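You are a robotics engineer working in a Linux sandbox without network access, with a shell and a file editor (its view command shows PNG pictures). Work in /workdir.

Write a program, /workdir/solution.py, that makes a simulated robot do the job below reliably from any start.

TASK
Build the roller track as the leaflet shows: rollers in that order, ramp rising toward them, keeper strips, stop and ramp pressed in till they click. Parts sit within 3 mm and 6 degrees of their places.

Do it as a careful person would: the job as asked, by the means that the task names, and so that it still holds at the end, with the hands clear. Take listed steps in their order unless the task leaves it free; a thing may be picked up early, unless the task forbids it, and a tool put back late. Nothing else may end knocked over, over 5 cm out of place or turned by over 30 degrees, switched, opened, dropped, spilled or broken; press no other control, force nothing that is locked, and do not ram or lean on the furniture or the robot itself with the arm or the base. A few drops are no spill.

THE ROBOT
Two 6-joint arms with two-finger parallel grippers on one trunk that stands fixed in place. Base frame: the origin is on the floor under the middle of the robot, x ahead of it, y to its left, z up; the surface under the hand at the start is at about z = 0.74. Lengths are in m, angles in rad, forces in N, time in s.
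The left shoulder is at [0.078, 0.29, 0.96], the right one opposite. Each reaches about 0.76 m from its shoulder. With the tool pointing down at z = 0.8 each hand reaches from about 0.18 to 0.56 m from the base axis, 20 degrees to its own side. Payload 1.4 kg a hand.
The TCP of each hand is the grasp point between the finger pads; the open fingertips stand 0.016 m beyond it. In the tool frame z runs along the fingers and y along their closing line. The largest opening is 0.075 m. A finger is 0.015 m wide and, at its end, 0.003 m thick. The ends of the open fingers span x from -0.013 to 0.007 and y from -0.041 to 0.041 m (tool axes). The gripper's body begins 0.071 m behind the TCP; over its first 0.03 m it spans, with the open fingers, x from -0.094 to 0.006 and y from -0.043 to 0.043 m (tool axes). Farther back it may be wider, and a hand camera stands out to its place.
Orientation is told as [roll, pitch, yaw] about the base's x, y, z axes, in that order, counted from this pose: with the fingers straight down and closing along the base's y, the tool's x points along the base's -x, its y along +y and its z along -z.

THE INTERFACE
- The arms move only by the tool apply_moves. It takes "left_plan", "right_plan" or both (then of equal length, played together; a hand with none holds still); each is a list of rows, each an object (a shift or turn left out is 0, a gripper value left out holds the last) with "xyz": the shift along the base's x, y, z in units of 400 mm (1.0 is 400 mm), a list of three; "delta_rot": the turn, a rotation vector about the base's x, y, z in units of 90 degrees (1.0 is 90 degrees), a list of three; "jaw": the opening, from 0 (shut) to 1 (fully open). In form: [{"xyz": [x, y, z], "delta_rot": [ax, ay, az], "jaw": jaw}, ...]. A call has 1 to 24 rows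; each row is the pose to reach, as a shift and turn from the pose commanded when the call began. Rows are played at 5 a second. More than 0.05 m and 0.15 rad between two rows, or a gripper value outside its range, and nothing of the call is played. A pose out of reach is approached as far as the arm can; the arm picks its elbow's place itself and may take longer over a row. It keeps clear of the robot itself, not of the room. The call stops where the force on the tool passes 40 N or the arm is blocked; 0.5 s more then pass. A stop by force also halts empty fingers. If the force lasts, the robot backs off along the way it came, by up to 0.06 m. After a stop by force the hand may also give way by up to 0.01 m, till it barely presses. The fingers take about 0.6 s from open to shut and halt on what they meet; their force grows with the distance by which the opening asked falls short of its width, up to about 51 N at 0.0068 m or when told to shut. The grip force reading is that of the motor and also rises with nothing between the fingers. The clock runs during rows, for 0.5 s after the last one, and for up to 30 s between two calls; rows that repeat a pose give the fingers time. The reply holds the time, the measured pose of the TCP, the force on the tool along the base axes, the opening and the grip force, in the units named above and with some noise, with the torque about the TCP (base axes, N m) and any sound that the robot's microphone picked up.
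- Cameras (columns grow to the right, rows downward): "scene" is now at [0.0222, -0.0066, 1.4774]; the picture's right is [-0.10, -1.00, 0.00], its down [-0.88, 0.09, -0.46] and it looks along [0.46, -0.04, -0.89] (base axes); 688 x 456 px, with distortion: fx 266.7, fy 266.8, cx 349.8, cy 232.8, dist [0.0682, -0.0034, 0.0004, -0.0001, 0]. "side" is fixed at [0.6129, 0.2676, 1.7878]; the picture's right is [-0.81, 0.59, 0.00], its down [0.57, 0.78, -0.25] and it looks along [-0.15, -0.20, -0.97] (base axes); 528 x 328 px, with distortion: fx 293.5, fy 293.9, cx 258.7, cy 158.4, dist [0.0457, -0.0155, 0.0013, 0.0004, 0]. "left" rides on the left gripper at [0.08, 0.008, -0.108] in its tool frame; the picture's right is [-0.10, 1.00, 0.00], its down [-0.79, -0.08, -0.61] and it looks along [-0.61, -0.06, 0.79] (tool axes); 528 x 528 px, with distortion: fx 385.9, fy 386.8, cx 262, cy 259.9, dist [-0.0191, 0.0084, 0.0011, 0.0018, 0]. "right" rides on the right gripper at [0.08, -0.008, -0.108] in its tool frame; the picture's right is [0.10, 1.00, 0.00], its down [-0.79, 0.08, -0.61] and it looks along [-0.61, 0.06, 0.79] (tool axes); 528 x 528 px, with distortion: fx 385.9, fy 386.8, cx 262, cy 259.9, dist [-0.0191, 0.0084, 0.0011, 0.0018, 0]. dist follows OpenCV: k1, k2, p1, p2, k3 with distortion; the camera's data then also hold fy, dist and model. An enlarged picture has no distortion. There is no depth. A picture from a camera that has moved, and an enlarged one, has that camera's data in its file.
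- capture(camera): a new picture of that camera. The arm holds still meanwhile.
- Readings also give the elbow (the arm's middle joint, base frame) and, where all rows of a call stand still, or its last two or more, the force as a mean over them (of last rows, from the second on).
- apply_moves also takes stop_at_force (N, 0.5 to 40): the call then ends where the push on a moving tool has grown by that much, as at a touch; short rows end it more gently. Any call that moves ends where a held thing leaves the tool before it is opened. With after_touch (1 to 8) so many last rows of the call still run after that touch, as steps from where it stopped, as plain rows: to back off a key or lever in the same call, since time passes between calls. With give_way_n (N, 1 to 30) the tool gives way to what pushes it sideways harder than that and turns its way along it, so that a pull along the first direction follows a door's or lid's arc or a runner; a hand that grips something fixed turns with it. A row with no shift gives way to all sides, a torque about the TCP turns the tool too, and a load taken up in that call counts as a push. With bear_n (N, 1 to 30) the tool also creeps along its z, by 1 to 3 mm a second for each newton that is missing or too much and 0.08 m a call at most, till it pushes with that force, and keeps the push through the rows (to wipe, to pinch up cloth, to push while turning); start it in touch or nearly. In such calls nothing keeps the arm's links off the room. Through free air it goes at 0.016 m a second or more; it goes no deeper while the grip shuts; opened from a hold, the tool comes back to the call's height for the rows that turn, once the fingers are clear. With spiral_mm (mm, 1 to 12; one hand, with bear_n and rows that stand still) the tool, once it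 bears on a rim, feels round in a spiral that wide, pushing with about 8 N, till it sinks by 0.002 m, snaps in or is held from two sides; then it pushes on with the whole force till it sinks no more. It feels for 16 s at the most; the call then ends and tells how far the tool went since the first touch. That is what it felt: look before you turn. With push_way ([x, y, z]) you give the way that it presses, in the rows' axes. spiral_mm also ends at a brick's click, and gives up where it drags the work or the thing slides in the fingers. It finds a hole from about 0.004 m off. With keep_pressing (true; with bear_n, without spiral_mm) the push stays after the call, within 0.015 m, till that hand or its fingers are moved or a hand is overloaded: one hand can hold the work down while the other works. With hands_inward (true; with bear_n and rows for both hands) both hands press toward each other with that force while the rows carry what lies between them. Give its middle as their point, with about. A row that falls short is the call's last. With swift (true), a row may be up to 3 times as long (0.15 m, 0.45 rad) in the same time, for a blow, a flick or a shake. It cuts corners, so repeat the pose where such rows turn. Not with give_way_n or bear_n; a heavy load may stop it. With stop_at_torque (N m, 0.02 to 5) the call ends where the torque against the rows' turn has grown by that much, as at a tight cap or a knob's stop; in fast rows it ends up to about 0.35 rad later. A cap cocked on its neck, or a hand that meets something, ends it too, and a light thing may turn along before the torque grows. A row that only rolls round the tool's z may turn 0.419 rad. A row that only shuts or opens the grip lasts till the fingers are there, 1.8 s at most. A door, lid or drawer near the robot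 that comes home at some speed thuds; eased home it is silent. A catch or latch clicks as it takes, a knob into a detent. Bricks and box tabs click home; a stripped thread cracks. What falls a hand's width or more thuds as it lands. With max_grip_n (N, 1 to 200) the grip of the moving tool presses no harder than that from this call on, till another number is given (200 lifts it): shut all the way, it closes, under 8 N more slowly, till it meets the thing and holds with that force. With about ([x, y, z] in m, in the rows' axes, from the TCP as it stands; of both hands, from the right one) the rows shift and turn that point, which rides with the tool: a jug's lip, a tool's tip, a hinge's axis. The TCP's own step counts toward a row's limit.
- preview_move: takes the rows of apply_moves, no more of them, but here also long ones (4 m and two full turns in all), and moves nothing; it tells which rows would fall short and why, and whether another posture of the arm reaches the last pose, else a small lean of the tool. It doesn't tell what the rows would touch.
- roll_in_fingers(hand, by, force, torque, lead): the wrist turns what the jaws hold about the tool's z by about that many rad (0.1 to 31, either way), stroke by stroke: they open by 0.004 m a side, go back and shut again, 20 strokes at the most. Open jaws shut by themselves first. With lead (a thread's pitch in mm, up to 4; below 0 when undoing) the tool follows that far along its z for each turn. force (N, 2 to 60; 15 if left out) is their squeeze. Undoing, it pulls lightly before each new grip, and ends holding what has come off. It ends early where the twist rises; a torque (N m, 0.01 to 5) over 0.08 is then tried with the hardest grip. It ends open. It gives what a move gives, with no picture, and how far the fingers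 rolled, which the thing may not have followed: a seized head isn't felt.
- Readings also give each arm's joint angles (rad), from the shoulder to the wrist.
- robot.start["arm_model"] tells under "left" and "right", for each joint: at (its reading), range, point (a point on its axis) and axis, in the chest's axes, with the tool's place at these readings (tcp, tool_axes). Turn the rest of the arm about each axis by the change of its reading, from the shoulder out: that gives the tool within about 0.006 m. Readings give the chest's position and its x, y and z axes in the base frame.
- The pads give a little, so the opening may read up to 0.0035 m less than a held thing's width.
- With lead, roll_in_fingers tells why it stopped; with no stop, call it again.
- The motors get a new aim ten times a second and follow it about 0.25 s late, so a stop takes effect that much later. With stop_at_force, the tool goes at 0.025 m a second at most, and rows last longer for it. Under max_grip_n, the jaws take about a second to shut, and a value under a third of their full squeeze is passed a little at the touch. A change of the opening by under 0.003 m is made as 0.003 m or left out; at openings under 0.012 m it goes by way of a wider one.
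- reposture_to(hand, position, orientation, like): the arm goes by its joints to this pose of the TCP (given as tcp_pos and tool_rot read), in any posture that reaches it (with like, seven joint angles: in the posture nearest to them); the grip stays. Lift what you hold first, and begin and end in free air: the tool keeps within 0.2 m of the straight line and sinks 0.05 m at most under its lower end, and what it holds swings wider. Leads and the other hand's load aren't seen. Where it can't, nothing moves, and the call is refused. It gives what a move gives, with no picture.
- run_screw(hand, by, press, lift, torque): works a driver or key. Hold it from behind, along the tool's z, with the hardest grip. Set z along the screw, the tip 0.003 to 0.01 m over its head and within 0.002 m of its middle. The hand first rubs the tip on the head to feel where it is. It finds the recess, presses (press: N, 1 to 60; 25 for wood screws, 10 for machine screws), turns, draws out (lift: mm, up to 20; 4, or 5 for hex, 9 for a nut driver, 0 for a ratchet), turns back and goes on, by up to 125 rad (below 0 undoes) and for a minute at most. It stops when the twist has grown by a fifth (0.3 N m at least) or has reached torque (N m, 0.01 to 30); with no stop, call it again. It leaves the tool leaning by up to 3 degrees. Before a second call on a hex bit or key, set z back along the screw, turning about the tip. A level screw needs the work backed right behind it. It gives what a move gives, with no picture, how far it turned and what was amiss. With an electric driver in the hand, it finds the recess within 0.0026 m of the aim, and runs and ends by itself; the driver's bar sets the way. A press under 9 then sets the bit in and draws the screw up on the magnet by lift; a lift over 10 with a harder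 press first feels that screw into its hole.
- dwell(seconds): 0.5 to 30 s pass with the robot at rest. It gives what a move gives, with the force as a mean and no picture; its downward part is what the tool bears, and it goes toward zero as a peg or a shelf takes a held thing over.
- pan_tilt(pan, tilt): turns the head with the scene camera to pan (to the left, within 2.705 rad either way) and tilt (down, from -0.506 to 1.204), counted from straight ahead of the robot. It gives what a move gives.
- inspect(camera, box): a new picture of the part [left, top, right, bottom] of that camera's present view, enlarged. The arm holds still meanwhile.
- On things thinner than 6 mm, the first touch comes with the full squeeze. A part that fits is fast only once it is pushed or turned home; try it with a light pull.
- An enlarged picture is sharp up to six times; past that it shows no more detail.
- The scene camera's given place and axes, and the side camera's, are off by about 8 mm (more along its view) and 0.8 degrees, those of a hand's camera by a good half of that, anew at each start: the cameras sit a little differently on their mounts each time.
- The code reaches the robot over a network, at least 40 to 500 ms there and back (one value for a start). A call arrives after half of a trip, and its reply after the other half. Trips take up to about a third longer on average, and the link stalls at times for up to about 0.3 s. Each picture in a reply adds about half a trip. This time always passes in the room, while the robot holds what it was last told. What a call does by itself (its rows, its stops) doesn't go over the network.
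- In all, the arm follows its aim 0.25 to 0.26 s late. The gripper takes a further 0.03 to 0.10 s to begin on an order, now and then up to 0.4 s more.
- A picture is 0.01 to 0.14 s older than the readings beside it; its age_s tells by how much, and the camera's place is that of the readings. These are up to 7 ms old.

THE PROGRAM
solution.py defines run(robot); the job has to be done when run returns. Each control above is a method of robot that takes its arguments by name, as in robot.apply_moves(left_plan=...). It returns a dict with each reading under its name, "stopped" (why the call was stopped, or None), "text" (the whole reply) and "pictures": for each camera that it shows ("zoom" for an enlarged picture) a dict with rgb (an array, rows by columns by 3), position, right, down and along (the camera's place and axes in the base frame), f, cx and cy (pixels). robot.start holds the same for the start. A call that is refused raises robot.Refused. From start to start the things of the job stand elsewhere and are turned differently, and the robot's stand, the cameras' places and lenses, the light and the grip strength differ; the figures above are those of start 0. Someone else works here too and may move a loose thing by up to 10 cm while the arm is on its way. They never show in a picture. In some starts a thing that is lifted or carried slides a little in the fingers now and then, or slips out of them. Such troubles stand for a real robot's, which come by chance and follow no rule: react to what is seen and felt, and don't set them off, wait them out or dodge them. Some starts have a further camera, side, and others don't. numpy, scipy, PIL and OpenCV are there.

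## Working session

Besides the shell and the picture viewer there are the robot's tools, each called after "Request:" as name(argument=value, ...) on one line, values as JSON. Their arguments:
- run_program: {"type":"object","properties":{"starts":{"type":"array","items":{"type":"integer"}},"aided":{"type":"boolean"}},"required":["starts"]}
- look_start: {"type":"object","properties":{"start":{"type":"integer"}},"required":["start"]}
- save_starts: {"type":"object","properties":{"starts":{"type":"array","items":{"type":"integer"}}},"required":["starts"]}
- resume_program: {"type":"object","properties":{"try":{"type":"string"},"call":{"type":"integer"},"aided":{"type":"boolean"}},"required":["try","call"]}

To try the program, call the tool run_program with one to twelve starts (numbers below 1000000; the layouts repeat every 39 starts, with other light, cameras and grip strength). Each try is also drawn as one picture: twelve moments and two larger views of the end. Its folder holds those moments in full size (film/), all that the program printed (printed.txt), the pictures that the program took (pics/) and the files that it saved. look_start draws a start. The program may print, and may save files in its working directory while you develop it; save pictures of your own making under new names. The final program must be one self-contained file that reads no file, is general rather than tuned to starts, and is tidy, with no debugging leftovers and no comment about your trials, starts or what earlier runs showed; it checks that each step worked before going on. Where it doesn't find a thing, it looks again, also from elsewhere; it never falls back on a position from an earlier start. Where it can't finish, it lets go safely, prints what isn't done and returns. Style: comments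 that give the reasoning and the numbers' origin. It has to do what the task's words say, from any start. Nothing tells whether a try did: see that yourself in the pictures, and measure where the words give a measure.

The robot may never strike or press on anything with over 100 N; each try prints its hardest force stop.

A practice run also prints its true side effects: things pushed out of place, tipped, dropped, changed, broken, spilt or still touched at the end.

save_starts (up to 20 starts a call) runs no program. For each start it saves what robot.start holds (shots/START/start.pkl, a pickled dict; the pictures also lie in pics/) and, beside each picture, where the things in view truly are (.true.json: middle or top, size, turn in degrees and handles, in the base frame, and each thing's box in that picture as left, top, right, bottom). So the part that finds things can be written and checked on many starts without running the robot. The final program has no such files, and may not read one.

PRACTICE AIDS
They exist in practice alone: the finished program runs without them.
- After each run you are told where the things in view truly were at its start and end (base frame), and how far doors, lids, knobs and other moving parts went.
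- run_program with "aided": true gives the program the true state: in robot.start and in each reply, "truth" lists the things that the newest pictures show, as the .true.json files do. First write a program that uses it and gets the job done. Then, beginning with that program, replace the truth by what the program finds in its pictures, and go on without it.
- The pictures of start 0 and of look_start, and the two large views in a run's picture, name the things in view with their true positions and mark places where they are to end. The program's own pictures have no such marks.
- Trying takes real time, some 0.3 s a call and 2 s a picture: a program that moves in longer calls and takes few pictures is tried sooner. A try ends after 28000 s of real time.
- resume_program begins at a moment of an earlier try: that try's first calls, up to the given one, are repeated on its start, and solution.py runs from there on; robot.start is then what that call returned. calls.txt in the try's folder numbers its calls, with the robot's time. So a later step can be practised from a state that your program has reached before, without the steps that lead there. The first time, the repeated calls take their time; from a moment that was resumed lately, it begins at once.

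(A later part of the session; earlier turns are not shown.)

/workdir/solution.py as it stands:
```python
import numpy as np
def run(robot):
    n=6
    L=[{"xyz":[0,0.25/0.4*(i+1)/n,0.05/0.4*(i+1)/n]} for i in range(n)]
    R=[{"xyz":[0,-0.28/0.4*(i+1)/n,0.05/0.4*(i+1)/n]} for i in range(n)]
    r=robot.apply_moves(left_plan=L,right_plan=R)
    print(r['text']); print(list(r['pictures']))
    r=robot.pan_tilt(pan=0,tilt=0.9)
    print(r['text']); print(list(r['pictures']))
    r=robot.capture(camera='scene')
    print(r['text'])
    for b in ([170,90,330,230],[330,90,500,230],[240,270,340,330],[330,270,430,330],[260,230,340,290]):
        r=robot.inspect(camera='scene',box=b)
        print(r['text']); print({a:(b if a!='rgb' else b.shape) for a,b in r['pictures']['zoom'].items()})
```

View /workdir/runs/003_start0/film.png

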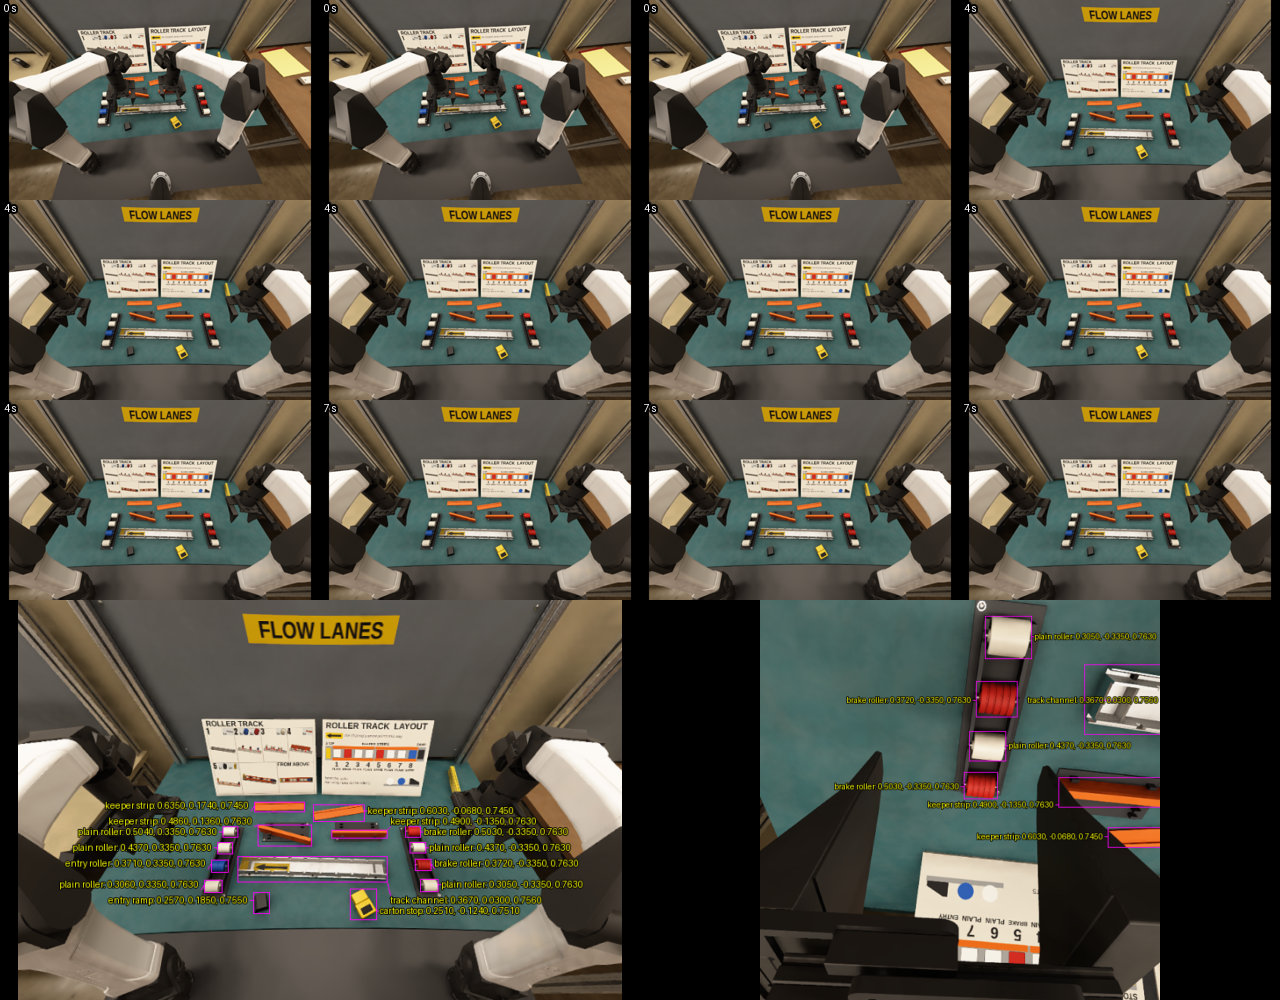

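View /workdir/runs/003_start0/pics/004_zoom.png

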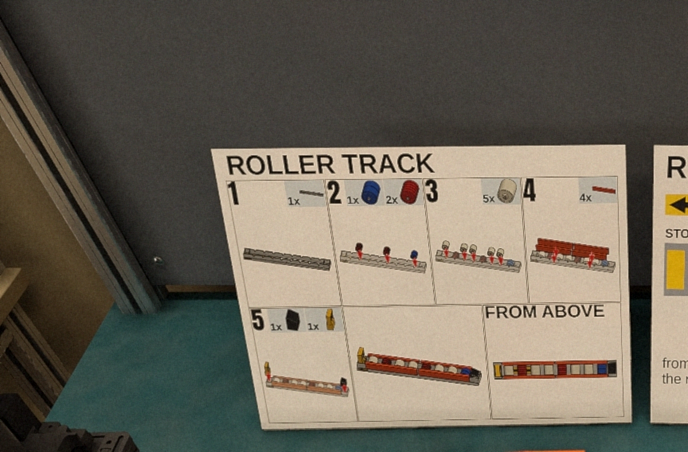

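View /workdir/runs/003_start0/pics/005_zoom.png

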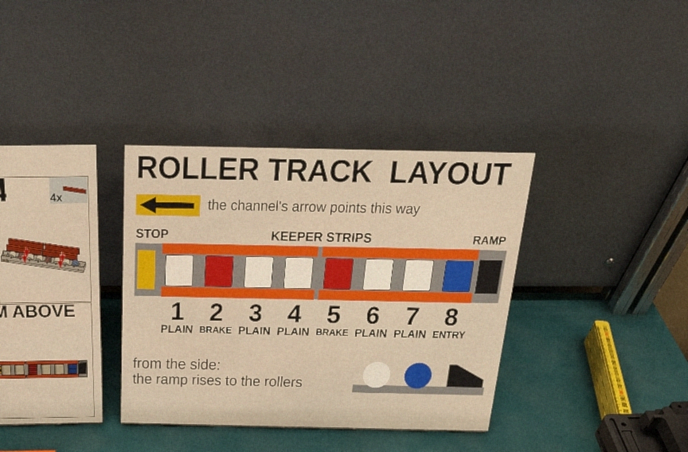

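View /workdir/runs/003_start0/pics/006_zoom.png

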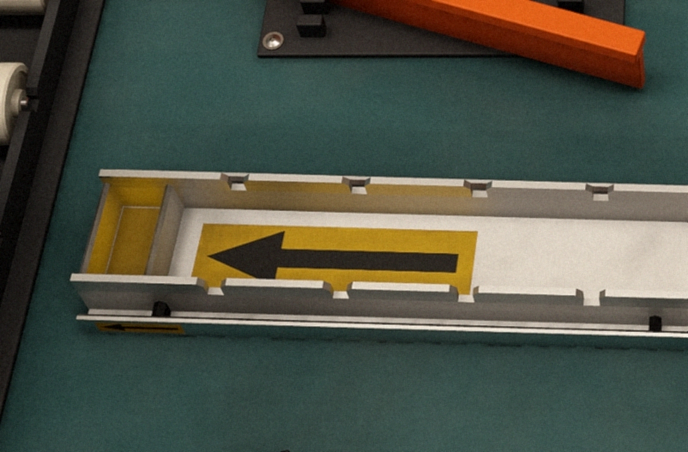

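View /workdir/runs/003_start0/pics/007_zoom.png

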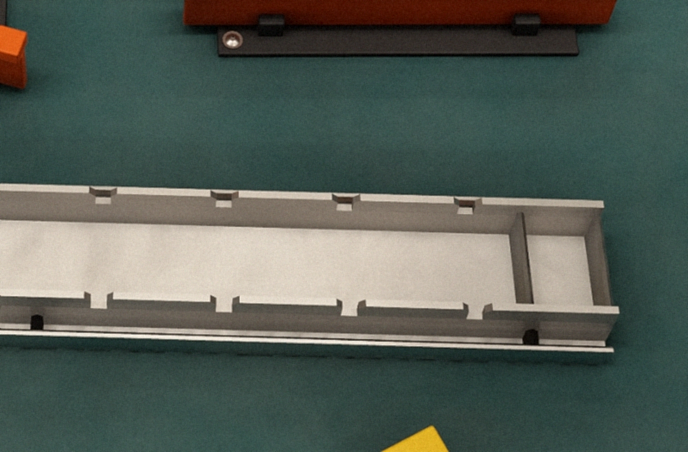

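View /workdir/runs/003_start0/pics/008_zoom.png

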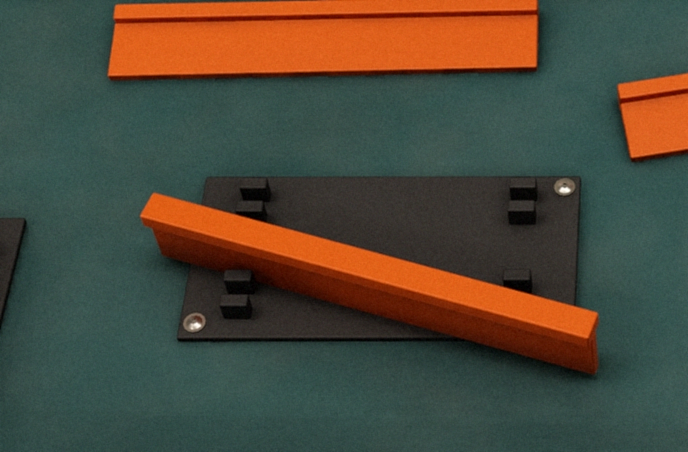

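```bash
cd /workdir; cat > dev/kin0.py <<'E'
import pickle, numpy as np
from scipy.spatial.transform import Rotation as Ro
np.set_printoptions(precision=5,suppress=True,linewidth=150)
def zero(m):
    P=np.array(m['point']);A=np.array(m['axis']);q=np.array(m['at'])
    T=np.eye(4); pts=[];axs=[]
    for i in range(7):
        pts.append(T[:3,:3]@P[i]+T[:3,3]); axs.append(T[:3,:3]@A[i])
        if np.linalg.norm(A[i])<.5: continue
        a=A[i]/np.linalg.norm(A[i])
        R=Ro.from_rotvec(-a*q[i]).as_matrix(); M=np.eye(4);M[:3,:3]=R;M[:3,3]=P[i]-R@P[i]
        T=T@M
    return np.array(pts),np.array(axs),T[:3,:3]@m['tcp']+T[:3,3],T[:3,:3]@np.array(m['tool_axes']).T
for h in ('left','right'):
    Z=[zero(pickle.load(open(f'shots/{s}/start.pkl','rb'))['arm_model'][h]) for s in range(39)]
    for k in range(4):
        a=np.array([z[k] for z in Z]); print(h,k); print(a.mean(0), a.std(0).max())
for s in range(39):
    st=pickle.load(open(f'shots/{s}/start.pkl','rb'))
    print(s,[(c,p['rgb'].shape[:2],p['f'],p['fy'],p['cx'],p['cy'],p['dist'][0]) for c,p in st['pictures'].items() if c in('scene','left')], 'side' in st['pictures']) if s<8 else None
E
python3 dev/kin0.py
```

```text
left 0
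[[ 0.06     0.3     -0.0409 ]
 [ 0.08     0.29998 -0.     ]
 [ 0.08     0.29998 -0.     ]
 [ 0.08     0.29997  0.264  ]
 [ 0.01999  0.29998  0.509  ]
 [-0.01951  0.3      0.58301]
 [ 0.01998  0.26471  0.58301]] 7.634018990648335e-05
left 1
[[ 0.       0.      -1.     ]
 [ 0.00002  1.00002  0.     ]
 [ 0.       0.       0.     ]
 [ 0.00002  1.00002 -0.     ]
 [ 0.00002  1.00002  0.     ]
 [-1.       0.00002 -0.00001]
 [ 0.00002  0.99999  0.00001]] 0.00010017294806177975
left 2
[0.06398 0.13372 0.583  ] 7.508584867950363e-05
left 3
[[ 1.00001 -0.      -0.00002]
 [-0.00002 -0.00001 -0.99999]
 [-0.00001  1.      -0.00001]] 0.00010908549535981888
right 0
[[ 0.06    -0.3     -0.0409 ]
 [ 0.08    -0.29999 -0.     ]
 [ 0.08    -0.29999 -0.     ]
 [ 0.08001 -0.29998  0.264  ]
 [ 0.02002 -0.29997  0.509  ]
 [-0.01948 -0.3      0.583  ]
 [ 0.02001 -0.2647   0.583  ]] 8.39295112313167e-05
right 1
[[ 0.       0.       1.     ]
 [-0.       1.00001  0.     ]
 [ 0.       0.       0.     ]
 [-0.       1.00001 -0.     ]
 [-0.       1.00001  0.     ]
 [ 1.00001  0.       0.00001]
 [-0.       1.      -0.00001]] 8.099742054825052e-05
right 2
[ 0.06402 -0.13371  0.583  ] 8.56356726953576e-05
right 3
[[ 1.00001  0.00001 -0.     ]
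 [-0.      -0.00001  1.     ]
 [ 0.      -1.      -0.00001]] 0.00010544424084930404
0 [('scene', (456, 688), 266.7, 266.8, 349.8, 232.8, np.float64(0.0682)), ('left', (528, 528), 385.9, 386.8, 262.0, 259.9, np.float64(-0.0191))] True
1 [('scene', (456, 688), 261.4, 261.4, 349.8, 232.8, np.float64(0.0682)), ('left', (528, 528), 385.9, 386.8, 262.0, 259.9, np.float64(-0.0191))] True
2 [('scene', (456, 688), 345.4, 345.5, 349.8, 232.8, np.float64(0.0682)), ('left', (528, 528), 385.9, 386.8, 262.0, 259.9, np.float64(-0.0191))] True
3 [('scene', (456, 688), 322.0, 322.1, 349.8, 232.8, np.float64(0.0682)), ('left', (528, 528), 385.9, 386.8, 262.0, 259.9, np.float64(-0.0191))] True
4 [('scene', (456, 688), 355.8, 355.9, 349.8, 232.8, np.float64(0.0682)), ('left', (528, 528), 385.9, 386.8, 262.0, 259.9, np.float64(-0.0191))] True
5 [('scene', (456, 688), 306.0, 306.1, 349.8, 232.8, np.float64(0.0682)), ('left', (528, 528), 385.9, 386.8, 262.0, 259.9, np.float64(-0.0191))] True
6 [('scene', (456, 688), 255.4, 255.5, 349.8, 232.8, np.float64(0.0682)), ('left', (528, 528), 385.9, 386.8, 262.0, 259.9, np.float64(-0.0191))] True
7 [('scene', (456, 688), 255.8, 255.9, 349.8, 232.8, np.float64(0.0682)), ('left', (528, 528), 385.9, 386.8, 262.0, 259.9, np.float64(-0.0191))] True
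```

```bash
cd /workdir; cat > dev/base0.py <<'E'
import numpy as np, cv2, pickle
from scipy.spatial.transform import Rotation as Ro
np.set_printoptions(precision=4,suppress=True,linewidth=170)
DOWN=np.diag([-1.,1,-1])
def rv(v): return cv2.Rodrigues(np.asarray(v,float))[0]
def logR(R): return Ro.from_matrix(R).as_rotvec()
def TT(R=None,p=(0,0,0)):
    T=np.eye(4); 
    if R is not None: T[:3,:3]=R
    T[:3,3]=p; return T
def inv(T): return TT(T[:3,:3].T,-T[:3,:3].T@T[:3,3])
def Rx(a): return rv([a,0,0])
def Ry(a): return rv([0,a,0])
def Rz(a): return rv([0,0,a])
def rpy2R(r): return Rz(r[2])@Ry(r[1])@Rx(r[0])@DOWN
def R2rpy(R): return Ro.from_matrix(R@DOWN.T).as_euler('xyz')
SG={'left':1,'right':-1}
LO=np.array([-2.58309,-1.53589,0.03491,-1.53589,0.03491,-2.05949]); HI=np.array([3.01942,2.05949,3.05433,1.53589,3.10669,2.05949])
def joints(h):
    s=SG[h]
    P=np.array([[.06,.3*s,.96],[.08,.3*s,.96],[.08,.3*s,1.224],[.02,.3*s,1.469],[.02,.3*s,1.543],[.02,.3*s,1.543]])
    A=np.array([[0,0,-s],[0,1,0],[0,1,0],[0,1,0],[-s,0,0],[0,1,0.]])
    T0=TT(np.array([[1,0,0],[0,0,-s],[0,s,0.]]),[.064,.1337*s,1.543])
    return P,A,T0
def fk(h,q,frames=False):
    P,A,T0=joints(h); T=np.eye(4); F=[]
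    for p,a,t in zip(P,A,q):
        R=rv(a*t); T=T@TT(R,p-R@p); F.append((T[:3,:3]@p+T[:3,3],T[:3,:3]@a,T))
    return (T@T0,F) if frames else T@T0
def ik(h,T):
    s=SG[h]; R=T[:3,:3]; W=T[:3,3]-.1663*R[:,2]-.044*R[:,0]-[.06,.3*s,.96]
    az=np.arctan2(W[1],W[0]); Rl=Rz(-az)@R; z=Rl[:,2]
    q5=np.arccos(np.clip(-s*z[1],-1,1)); ph=np.arctan2(z[0],z[2])%(2*np.pi)
    r=np.hypot(W[0],W[1])-.02-.074*np.sin(ph); zz=W[2]-.074*np.cos(ph)
    L1,L2=.264,np.hypot(.06,.245); d=np.hypot(r,zz); c=(d*d-L1*L1-L2*L2)/(2*L1*L2)
    e=np.arccos(np.clip(c,-1,1)); q3=e+np.arctan2(.06,.245)
    q2=np.arctan2(r,zz)-np.arctan2(L2*np.sin(e),L1+L2*np.cos(e)); q4=ph-q2-q3
    q=np.array([-s*az,q2,q3,q4,q5,0.])
    D=fk(h,q)[:3,:3].T@R; q[5]=-s*np.arctan2(D[1,0],D[0,0])
    return q,L1+L2-d
def reach(h,T,m=0.03):
    q,sl=ik(h,T); return sl>0.004 and np.all(q>LO+m) and np.all(q<HI-m)
def q6(r,h): 
    q=r[h+'_joint angles']; return np.array([q[0],q[1],*q[3:]])
def tool(r,h): return TT(rpy2R(r[h+'_tool_rot']),r[h+'_tcp_pos'])
def campose(p): return TT(np.array([p['right'],p['down'],p['along']]).T,p['position'])
def camtool(h):
    s=SG[h]; M=np.array([[-.1*s,.995,0],[-.785,-.079*s,-.614],[-.611,-.061*s,.789]]).T
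    return TT(Ro.from_matrix(M).as_matrix(),[.08,.008*s,-.108])
class Bot:
    def __init__(s,robot):
        s.rb=robot; s.r=robot.start; s.cmd={h:tool(s.r,h) for h in SG}; s.log=[]
    def go(s,h,T,jaw=None,step=.04,astep=.13,extra=0,**k):
        C=s.cmd[h]; d=T[:3,3]-C[:3,3]; w=logR(T[:3,:3]@C[:3,:3].T)
        n=int(max(1,np.ceil(np.linalg.norm(d)/step),np.ceil(np.linalg.norm(w)/astep)))
        if n+extra>24:
            s.go(h,TT(rv(w/2)@C[:3,:3],C[:3,3]+d/2),jaw,step,astep,0,**k); return s.go(h,T,jaw,step,astep,extra,**k)
        rows=[{'xyz':list(d*min(1,(i+1)/n)/.4),'delta_rot':list(w*min(1,(i+1)/n)/(np.pi/2))} for i in range(n+extra)]
        if jaw is not None:
            for r in rows: r['jaw']=jaw
        s.r=s.rb.apply_moves(**{h+'_plan':rows},**k); s.cmd[h]=T.copy()
        if s.r['stopped']: print('STOPPED',s.r['stopped'])
        return s.r
    def zoom(s,cam,box,tag=''):
        r=s.rb.inspect(camera=cam,box=[int(b) for b in box]); p=r['pictures']['zoom']
        s.log.append(dict(tag=tag,cam=cam,pic=p,r={k:v for k,v in s.r.items() if k not in('pictures','text','arm_model')})); return p
    def cap(s,cam,tag=''):
        r=s.rb.capture(camera=cam); p=r['pictures'][cam]
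        s.log.append(dict(tag=tag,cam=cam,pic=p,r={k:v for k,v in s.r.items() if k not in('pictures','text','arm_model')})); return p
    def save(s): pickle.dump(s.log,open('log.pkl','wb'))
def view_pose(h,pt,R,dist,px=(264,200)):
    C=camtool(h); ray=np.array([(px[0]-262)/386,(px[1]-260)/386,1]); ray/=np.linalg.norm(ray)
    return TT(R,np.array(pt)-R@(C[:3,3]+C[:3,:3]@ray*dist))
E
cat > dev/t.py <<'E'
exec(open('dev/base0.py').read())
for s in range(0,39,8):
    st=pickle.load(open(f'shots/{s}/start.pkl','rb'))
    for h in SG:
        q=q6(st,h); T=fk(h,q); D=inv(tool(st,h))@T
        print(D[:3,3],logR(D[:3,:3]),ik(h,T)[0]-q)
        C=inv(T)@campose(st['pictures'][h]); D=inv(camtool(h))@C; print('   ',C[:3,3],logR(D[:3,:3]))
E
python3 dev/t.py
```

```text
[ 0.0001 -0.0001  0.0001] [ 0.0003  0.0022 -0.001 ] [ 0.  0. -0.  0.  0.  0.]
    [ 0.0808  0.0084 -0.1072] [ 0.0007  0.0005 -0.001 ]
[ 0.0002 -0.      0.0002] [0.0004 0.0006 0.    ] [ 0.  0. -0.  0.  0.  0.]
    [ 0.0797 -0.0068 -0.1076] [ 0.0005 -0.0017  0.0039]
[ 0.0002  0.0001 -0.0003] [-0.     -0.0005  0.    ] [ 0.  0. -0.  0.  0.  0.]
    [ 0.0794  0.0065 -0.107 ] [ 0.0007  0.0015 -0.002 ]
[-0.0003  0.0002 -0.0002] [-0.0016 -0.0015 -0.0011] [ 0.  0. -0.  0.  0.  0.]
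    [ 0.0807 -0.0086 -0.1077] [ 0.0019 -0.0027  0.0027]
[ 0.0004 -0.      0.0001] [-0.0005  0.0017  0.001 ] [ 0.  0. -0. -0.  0.  0.]
    [ 0.0809  0.008  -0.1071] [ 0.0001  0.0016 -0.002 ]
[ 0.0001 -0.      0.0003] [0.0013 0.0012 0.    ] [ 0. -0. -0.  0.  0.  0.]
    [ 0.0803 -0.0067 -0.1078] [ 0.001  -0.002   0.0036]
[ 0.0001  0.0001 -0.0004] [-0.0006 -0.0011  0.    ] [ 0.  0.  0. -0.  0.  0.]
    [ 0.0806  0.009  -0.1067] [ 0.0019  0.0017 -0.0025]
[-0.0001  0.0005  0.0001] [-0.0001  0.0008 -0.    ] [ 0. -0. -0.  0.  0.  0.]
    [ 0.0795 -0.0068 -0.1076] [ 0.001  -0.002   0.0003]
[-0.0001  0.0001 -0.    ] [ 0.0004 -0.003  -0.0011] [-0. -0. -0.  0.  0. -0.]
    [ 0.0786  0.0077 -0.1073] [ 0.004  -0.0003 -0.0009]
[ 0.0003  0.0005 -0.0004] [-0.0006  0.0008 -0.    ] [ 0. -0.  0. -0.  0.  0.]
    [ 0.0791 -0.0087 -0.1072] [ 0.0026 -0.0029  0.0022]
```

```bash
cd /workdir; cat > dev/e1.py <<'E'
def RR(yaw,out=0,lean=0): return Rz(np.radians(yaw))@Ry(-np.radians(out))@Rx(np.radians(lean))@DOWN
V=[('right','chR_end',[.359,-.19,.757],88,25,.24,[(264,230,130)]),
('right','chR_near',[.359,-.17,.757],-2,0,.21,[(264,200,260),(264,200,110)]),
('right','chR_low',[.359,-.15,.757],-2,25,.24,[(264,230,220)]),
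('right','chR_in',[.359,-.18,.757],-92,-5,.21,[(264,200,150)]),
('right','stop1',[.251,-.124,.751],26,0,.21,[(264,200,180)]),
('right','stop2',[.251,-.124,.751],116,15,.22,[(264,200,180)]),
('right','stop3',[.251,-.124,.751],-64,0,.21,[(264,200,180)]),
('right','roll_r',[.372,-.335,.763],0,-3,.21,[(264,200,130)]),
('right','roll_r2',[.372,-.335,.763],90,10,.21,[(264,200,130)]),
('right','strip_end',[.49,-.236,.763],90,30,.26,[(264,250,110)]),
('right','park',[.42,-.42,.75],0,0,.4,[]),
('left','chL_end',[.375,.25,.757],-92,25,.24,[(264,230,130)]),
('left','chL_in',[.375,.24,.757],88,-5,.21,[(264,200,150)]),
('left','ramp1',[.257,.185,.755],15,0,.21,[(264,200,140)]),
('left','ramp2',[.257,.185,.755],-75,10,.21,[(264,200,140)]),
('left','ramp3',[.257,.185,.755],-130,0,.21,[(264,200,140)]),
('left','roll_b',[.371,.335,.763],0,-3,.21,[(264,200,130)]),
('left','lying_end',[.635,.275,.745],-70,30,.28,[(264,250,100)]),
('left','holder',[.51,.135,.75],0,0,.28,[(264,200,330)]),
]
def run(robot):
    b=Bot(robot)
    b.go('left',TT(DOWN,[.3,.4,1.0]))
    for h,tag,pt,yaw,out,d,boxes in V:
        px=boxes[0][:2] if boxes else (264,200)
        T=view_pose(h,pt,RR(yaw,out),d,px)
        if not reach(h,T): print('no',tag); continue
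        up=b.cmd[h].copy(); up[2,3]=max(up[2,3],.85); b.go(h,up)
        up=T.copy(); up[2,3]=max(up[2,3],.85); b.go(h,up); b.go(h,T)
        for u,v,w in boxes: b.zoom(h,[u-w/2,v-w/2,u+w/2,v+w/2],tag)
        if boxes: b.cap(h,tag)
        D=inv(T)@tool(b.r,h); print(tag,T[:3,3],tool(b.r,h)[:3,3]-T[:3,3],logR(D[:3,:3]),b.r[h+'_ft_force'])
    b.save()
E
cat dev/base0.py dev/e1.py > solution.py; python3 - <<'E'
exec(open('/workdir/solution.py').read())
for h,tag,pt,yaw,out,d,boxes in V:
    px=boxes[0][:2] if boxes else (264,200)
    T=view_pose(h,pt,RR(yaw,out),d,px); print(tag,T[:3,3],reach(h,T),ik(h,T))
E
```

```text
chR_end [ 0.3624 -0.2758  0.8188] True (array([-0.0206,  0.3005,  2.1474,  0.687 ,  1.1345, -1.555 ]), np.float64(0.21731318137969213))
chR_near [ 0.3375 -0.1725  0.8326] True (array([0.3735, 0.4214, 1.922 , 0.7982, 1.5708, 0.4084]), np.float64(0.1719121125829673))
chR_low [ 0.2732 -0.1534  0.8188] True (array([0.6794, 0.0019, 2.5276, 0.2734, 1.8513, 0.6661]), np.float64(0.3021429640769997))
chR_in [ 0.3563 -0.1652  0.8341] True (array([0.2544, 0.2865, 2.1286, 0.7015, 1.4872, 1.8612]), np.float64(0.21338122474430438))
stop1 [ 0.2332 -0.1363  0.8266] True (array([0.7104, 0.2227, 2.2282, 0.6907, 1.5708, 0.2566]), np.float64(0.23454186567108232))
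stop2 [ 0.275  -0.1647  0.8257] True (array([ 0.5594,  0.1125,  2.3388,  0.6621,  1.3105, -1.4614]), np.float64(0.2588555538438346))
stop3 [ 0.2387 -0.1062  0.8266] True (array([0.6618, 0.1221, 2.3515, 0.668 , 1.5708, 1.7788]), np.float64(0.2617099873166742))
roll_r [ 0.3546 -0.3382  0.8396] True (array([-0.1096,  0.4392,  1.8752,  0.8792,  1.5765, -0.1095]), np.float64(0.16301129202700393))
roll_r2 [ 0.3752 -0.3692  0.8337] True (array([-0.1719,  0.3329,  2.0215,  0.8174,  1.3989, -1.7453]), np.float64(0.1914500076822132))
strip_end [ 0.4987 -0.3502  0.814 ] True (array([-0.2138,  0.8527,  1.2821,  1.1287,  1.0603, -1.8164]), np.float64(0.06844504702242493))
park [ 0.3069 -0.4334  0.9917] True (array([-0.4299,  0.1832,  1.5787,  1.3797,  1.5708, -0.4299]), np.float64(0.11130240512783857))
chL_end [0.3819 0.3357 0.8187] True (array([-0.2018,  0.4197,  1.9772,  0.8536,  1.1474, -1.8309]), np.float64(0.18265182642906813))
chL_in [0.3734 0.2251 0.8342] True (array([0.0525, 0.3307, 2.0672, 0.7421, 1.4835, 1.5885]), np.float64(0.20069650770896813))
ramp1 [0.2359 0.1805 0.8306] True (array([0.4599, 0.0854, 2.3732, 0.683 , 1.5708, 0.7217]), np.float64(0.2665904461685812))
ramp2 [0.2491 0.2185 0.8257] True (array([ 0.4596, -0.0524,  2.5154,  0.5627,  1.44  , -0.8418]), np.float64(0.2992769550811175))
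ramp3 [0.2717 0.2008 0.8306] True (array([ 0.6269,  0.0227,  2.4403,  0.6786,  1.5708, -1.642 ]), np.float64(0.281867743522353))
roll_b [0.3534 0.3361 0.8396] True (array([-0.1039,  0.4344,  1.8824,  0.8769,  1.5762, -0.1038]), np.float64(0.16435944955028087))
lying_end [0.5963 0.4022 0.8039] False (array([-0.2706,  1.4101,  0.2402,  1.446 ,  1.049 , -1.4802]), np.float64(-0.0077164970475487316))
holder [0.4545 0.1391 0.8868] True (array([0.3516, 0.8317, 1.022 , 1.2879, 1.5708, 0.3516]), np.float64(0.03892317493294789))
```

Request:
run_program(starts=[0])

```text
start 0: the program ran to its end; ended at 120 s after 92 calls; force stops 0; side effects: none; picture: runs/004_start0/film.png
truly, at the start (base frame, m): track channel middle [0.367, 0.03, 0.756], turned -92.0 degrees; plain roller middle [0.306, 0.335, 0.763], turned 0.0 degrees; brake roller middle [0.372, -0.335, 0.763], turned 0.0 degrees; plain roller middle [0.437, 0.335, 0.763], turned 0.0 degrees; plain roller middle [0.504, 0.335, 0.763], turned 0.0 degrees; brake roller middle [0.503, -0.335, 0.763], turned 0.0 degrees; plain roller middle [0.437, -0.335, 0.763], turned 0.0 degrees; plain roller middle [0.305, -0.335, 0.763], turned 0.0 degrees; entry roller middle [0.371, 0.335, 0.763], turned 0.0 degrees; keeper strip middle [0.635, 0.174, 0.745], turned 91.0 degrees; keeper strip middle [0.486, 0.136, 0.763], turned 73.0 degrees; keeper strip middle [0.49, -0.135, 0.763], turned -90.0 degrees; keeper strip middle [0.603, -0.068, 0.745], turned 101.0 degrees; carton stop middle [0.251, -0.124, 0.751], turned -154.0 degrees; entry ramp middle [0.257, 0.185, 0.755], turned -75.0 degrees
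truly, at the end (base frame, m): track channel middle [0.367, 0.03, 0.756], turned -92.0 degrees; plain roller middle [0.306, 0.335, 0.763], turned 0.0 degrees; brake roller middle [0.372, -0.335, 0.763], turned 0.0 degrees; plain roller middle [0.437, 0.335, 0.763], turned 0.0 degrees; plain roller middle [0.504, 0.335, 0.763], turned 0.0 degrees; brake roller middle [0.503, -0.335, 0.763], turned 0.0 degrees; plain roller middle [0.437, -0.335, 0.763], turned 0.0 degrees; plain roller middle [0.305, -0.335, 0.763], turned 0.0 degrees; entry roller middle [0.371, 0.335, 0.763], turned 0.0 degrees; keeper strip middle [0.635, 0.174, 0.745], turned 91.0 degrees; keeper strip middle [0.486, 0.136, 0.763], turned 73.0 degrees; keeper strip middle [0.49, -0.135, 0.763], turned -90.0 degrees; keeper strip middle [0.603, -0.068, 0.745], turned 101.0 degrees; carton stop middle [0.251, -0.124, 0.751], turned -154.0 degrees; entry ramp middle [0.257, 0.185, 0.755], turned -75.0 degrees; leaflet middle [0.795, 0.235, 0.873], turned -89.0 degrees
chR_end [ 0.3624 -0.2758  0.8188] [ 0.002  -0.0013  0.0043] [0.0066 0.0103 0.0035] [-0.5, 0.5, 0.2]
chR_near [ 0.3375 -0.1725  0.8326] [0.0033 0.0009 0.0056] [-0.014 -0.014 -0.007] [-0.2, 0.3, 0.8]
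chR_low [ 0.2732 -0.1534  0.8188] [0.0023 0.0007 0.0042] [-0.012  -0.0017  0.0001] [0.5, 0.3, 0.9]
chR_in [ 0.3563 -0.1652  0.8341] [ 0.0023 -0.      0.0057] [-0.0151 -0.0082 -0.0107] [-1.0, 0.8, 0.8]
stop1 [ 0.2332 -0.1363  0.8266] [0.0016 0.002  0.004 ] [-0.01   -0.01    0.0087] [0.5, -0.1, 1.2]
stop2 [ 0.275  -0.1647  0.8257] [0.0014 0.0023 0.0041] [ 0.0089  0.0048 -0.0004] [1.5, 0.4, 0.9]
stop3 [ 0.2387 -0.1062  0.8266] [ 0.0292 -0.0433  0.0038] [0.3258 0.0112 2.4891] [0.7, -0.1, 1.1]
roll_r [ 0.3546 -0.3382  0.8396] [-0.086   0.1891  0.0044] [-0.2078 -0.2107 -2.6527] [0.4, -0.1, 1.4]
roll_r2 [ 0.3752 -0.3692  0.8337] [-0.1072  0.2193  0.0052] [-0.1393 -0.0986 -1.074 ] [-1.6, -0.5, 0.8]
strip_end [ 0.4987 -0.3502  0.814 ] [-0.2311  0.2016  0.0043] [-0.3289  0.2182 -1.0389] [0.0, 0.0, 1.4]
park [ 0.3069 -0.4334  0.9917] [-0.2119  0.2091 -0.0165] [-0.3269  0.1998 -1.2142] [-0.1, -0.4, -0.5]
chL_end [0.3819 0.3357 0.8187] [0.0029 0.0025 0.0043] [-0.0105  0.0103 -0.0033] [0.2, 0.0, 1.7]
chL_in [0.3734 0.2251 0.8342] [ 0.0021 -0.      0.0072] [ 0.0142  0.0067 -0.0021] [1.0, -0.2, 0.7]
ramp1 [0.2359 0.1805 0.8306] [ 0.0019 -0.0016  0.0046] [ 0.012   0.0019 -0.0122] [1.3, 0.9, 1.8]
ramp2 [0.2491 0.2185 0.8257] [0.0023 0.0005 0.0025] [-0.0107  0.0016 -0.0039] [-0.1, -1.2, 1.1]
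ramp3 [0.2717 0.2008 0.8306] [ 0.001  -0.0017  0.0031] [-0.011  -0.0049 -0.014 ] [-0.7, 0.1, 1.1]
roll_b [0.3534 0.3361 0.8396] [ 0.003  -0.0002  0.0048] [-0.0073 -0.0124  0.0069] [0.9, -0.4, 1.5]
no lying_end
holder [0.4545 0.1391 0.8868] [0.0006 0.0014 0.0042] [ 0.005 -0.007 -0.003] [-3.4, 0.9, -1.6]
```

```bash
cd /workdir; ls runs; R=$(ls -d runs/* | tail -1); ls $R; cat $R/printed.txt
```

```text
003_start0
004_start0
calls.txt
film
film.png
log.pkl
pics
printed.txt
solution.py
chR_end [ 0.3624 -0.2758  0.8188] [ 0.002  -0.0013  0.0043] [0.0066 0.0103 0.0035] [-0.5, 0.5, 0.2]
chR_near [ 0.3375 -0.1725  0.8326] [0.0033 0.0009 0.0056] [-0.014 -0.014 -0.007] [-0.2, 0.3, 0.8]
chR_low [ 0.2732 -0.1534  0.8188] [0.0023 0.0007 0.0042] [-0.012  -0.0017  0.0001] [0.5, 0.3, 0.9]
chR_in [ 0.3563 -0.1652  0.8341] [ 0.0023 -0.      0.0057] [-0.0151 -0.0082 -0.0107] [-1.0, 0.8, 0.8]
stop1 [ 0.2332 -0.1363  0.8266] [0.0016 0.002  0.004 ] [-0.01   -0.01    0.0087] [0.5, -0.1, 1.2]
stop2 [ 0.275  -0.1647  0.8257] [0.0014 0.0023 0.0041] [ 0.0089  0.0048 -0.0004] [1.5, 0.4, 0.9]
stop3 [ 0.2387 -0.1062  0.8266] [ 0.0292 -0.0433  0.0038] [0.3258 0.0112 2.4891] [0.7, -0.1, 1.1]
roll_r [ 0.3546 -0.3382  0.8396] [-0.086   0.1891  0.0044] [-0.2078 -0.2107 -2.6527] [0.4, -0.1, 1.4]
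roll_r2 [ 0.3752 -0.3692  0.8337] [-0.1072  0.2193  0.0052] [-0.1393 -0.0986 -1.074 ] [-1.6, -0.5, 0.8]
strip_end [ 0.4987 -0.3502  0.814 ] [-0.2311  0.2016  0.0043] [-0.3289  0.2182 -1.0389] [0.0, 0.0, 1.4]
park [ 0.3069 -0.4334  0.9917] [-0.2119  0.2091 -0.0165] [-0.3269  0.1998 -1.2142] [-0.1, -0.4, -0.5]
chL_end [0.3819 0.3357 0.8187] [0.0029 0.0025 0.0043] [-0.0105  0.0103 -0.0033] [0.2, 0.0, 1.7]
chL_in [0.3734 0.2251 0.8342] [ 0.0021 -0.      0.0072] [ 0.0142  0.0067 -0.0021] [1.0, -0.2, 0.7]
ramp1 [0.2359 0.1805 0.8306] [ 0.0019 -0.0016  0.0046] [ 0.012   0.0019 -0.0122] [1.3, 0.9, 1.8]
ramp2 [0.2491 0.2185 0.8257] [0.0023 0.0005 0.0025] [-0.0107  0.0016 -0.0039] [-0.1, -1.2, 1.1]
ramp3 [0.2717 0.2008 0.8306] [ 0.001  -0.0017  0.0031] [-0.011  -0.0049 -0.014 ] [-0.7, 0.1, 1.1]
roll_b [0.3534 0.3361 0.8396] [ 0.003  -0.0002  0.0048] [-0.0073 -0.0124  0.0069] [0.9, -0.4, 1.5]
no lying_end
holder [0.4545 0.1391 0.8868] [0.0006 0.0014 0.0042] [ 0.005 -0.007 -0.003] [-3.4, 0.9, -1.6]
```

```bash
cd /workdir; cat > dev/mont.py <<'E'
import pickle,sys,cv2,numpy as np
def mont(ims,cols,out,size=None,labels=None):
    if size: ims=[cv2.resize(i,(size,int(size*i.shape[0]/i.shape[1])),interpolation=cv2.INTER_AREA) for i in ims]
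    H=max(i.shape[0] for i in ims);W=max(i.shape[1] for i in ims)
    rows=(len(ims)+cols-1)//cols; M=np.zeros((rows*H,cols*W,3),np.uint8)
    for k,i in enumerate(ims):
        y,x=k//cols*H,k%cols*W; M[y:y+i.shape[0],x:x+i.shape[1]]=i
        if labels: cv2.putText(M,labels[k],(x+3,y+14),0,.5,(255,255,0),1)
    cv2.imwrite(out,M[...,::-1])
if __name__=='__main__':
    L=pickle.load(open(sys.argv[1],'rb'))
    if len(sys.argv)==2:
        print([(i,l['tag'],l['pic']['rgb'].shape[0],round(l['pic']['f'])) for i,l in enumerate(L)])
    else:
        idx=[int(a) for a in sys.argv[2].split(',')]
        mont([L[i]['pic']['rgb'] for i in idx],int(sys.argv[3]) if len(sys.argv)>3 else 3,'/tmp/m.png',int(sys.argv[4]) if len(sys.argv)>4 else None,[f"{i} {L[i]['tag']}" for i in idx])
E
python3 dev/mont.py runs/004_start0/log.pkl; python3 dev/mont.py runs/004_start0/log.pkl 0,2,3,5,7,8
```

```text
[(0, 'chR_end', 528, 1564), (1, 'chR_end', 528, 386), (2, 'chR_near', 528, 778), (3, 'chR_near', 528, 1847), (4, 'chR_near', 528, 386), (5, 'chR_low', 528, 922), (6, 'chR_low', 528, 386), (7, 'chR_in', 528, 1354), (8, 'chR_in', 528, 386), (9, 'stop1', 528, 1127), (10, 'stop1', 528, 386), (11, 'stop2', 528, 1127), (12, 'stop2', 528, 386), (13, 'stop3', 528, 1127), (14, 'stop3', 528, 386), (15, 'roll_r', 528, 1562), (16, 'roll_r', 528, 386), (17, 'roll_r2', 528, 1562), (18, 'roll_r2', 528, 386), (19, 'strip_end', 528, 1850), (20, 'strip_end', 528, 386), (21, 'chL_end', 528, 1564), (22, 'chL_end', 528, 386), (23, 'chL_in', 528, 1354), (24, 'chL_in', 528, 386), (25, 'ramp1', 528, 1451), (26, 'ramp1', 528, 386), (27, 'ramp2', 528, 1451), (28, 'ramp2', 528, 386), (29, 'ramp3', 528, 1451), (30, 'ramp3', 528, 386), (31, 'roll_b', 528, 1562), (32, 'roll_b', 528, 386), (33, 'holder', 528, 612), (34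, 'holder', 528, 386)]
```

View /tmp/m.png

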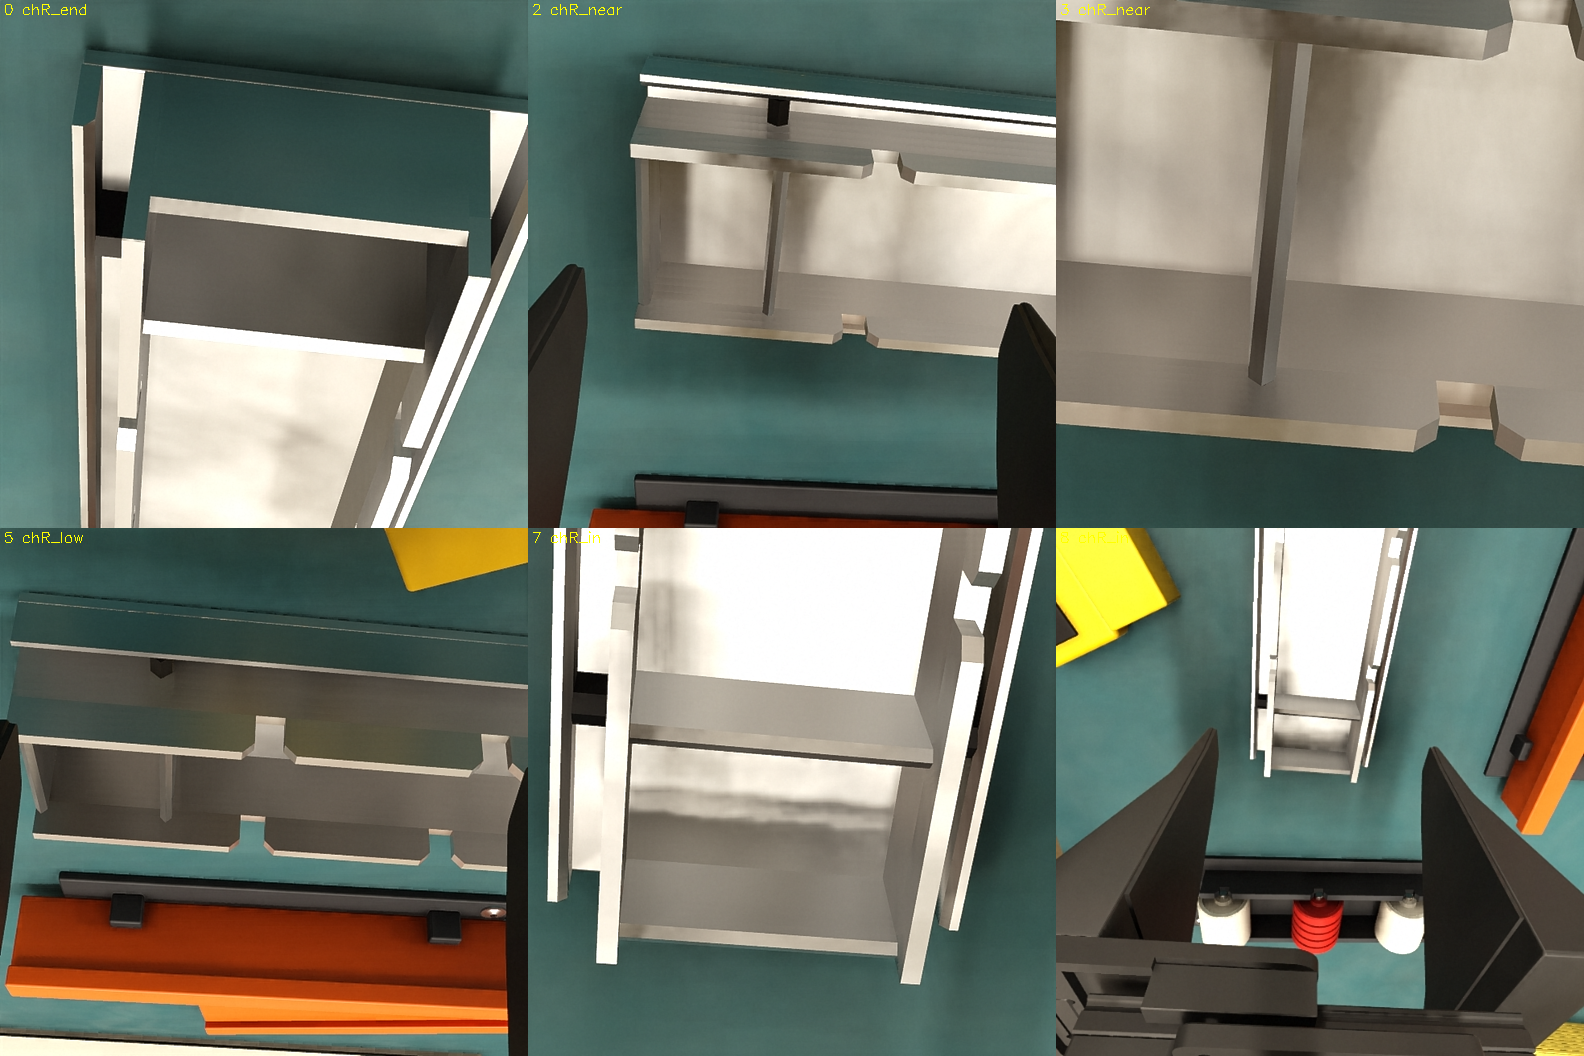

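```bash
cd /workdir; python3 dev/mont.py runs/004_start0/log.pkl 9,11,21,23,25,27,29,31,33
```

```text
(no output)
```

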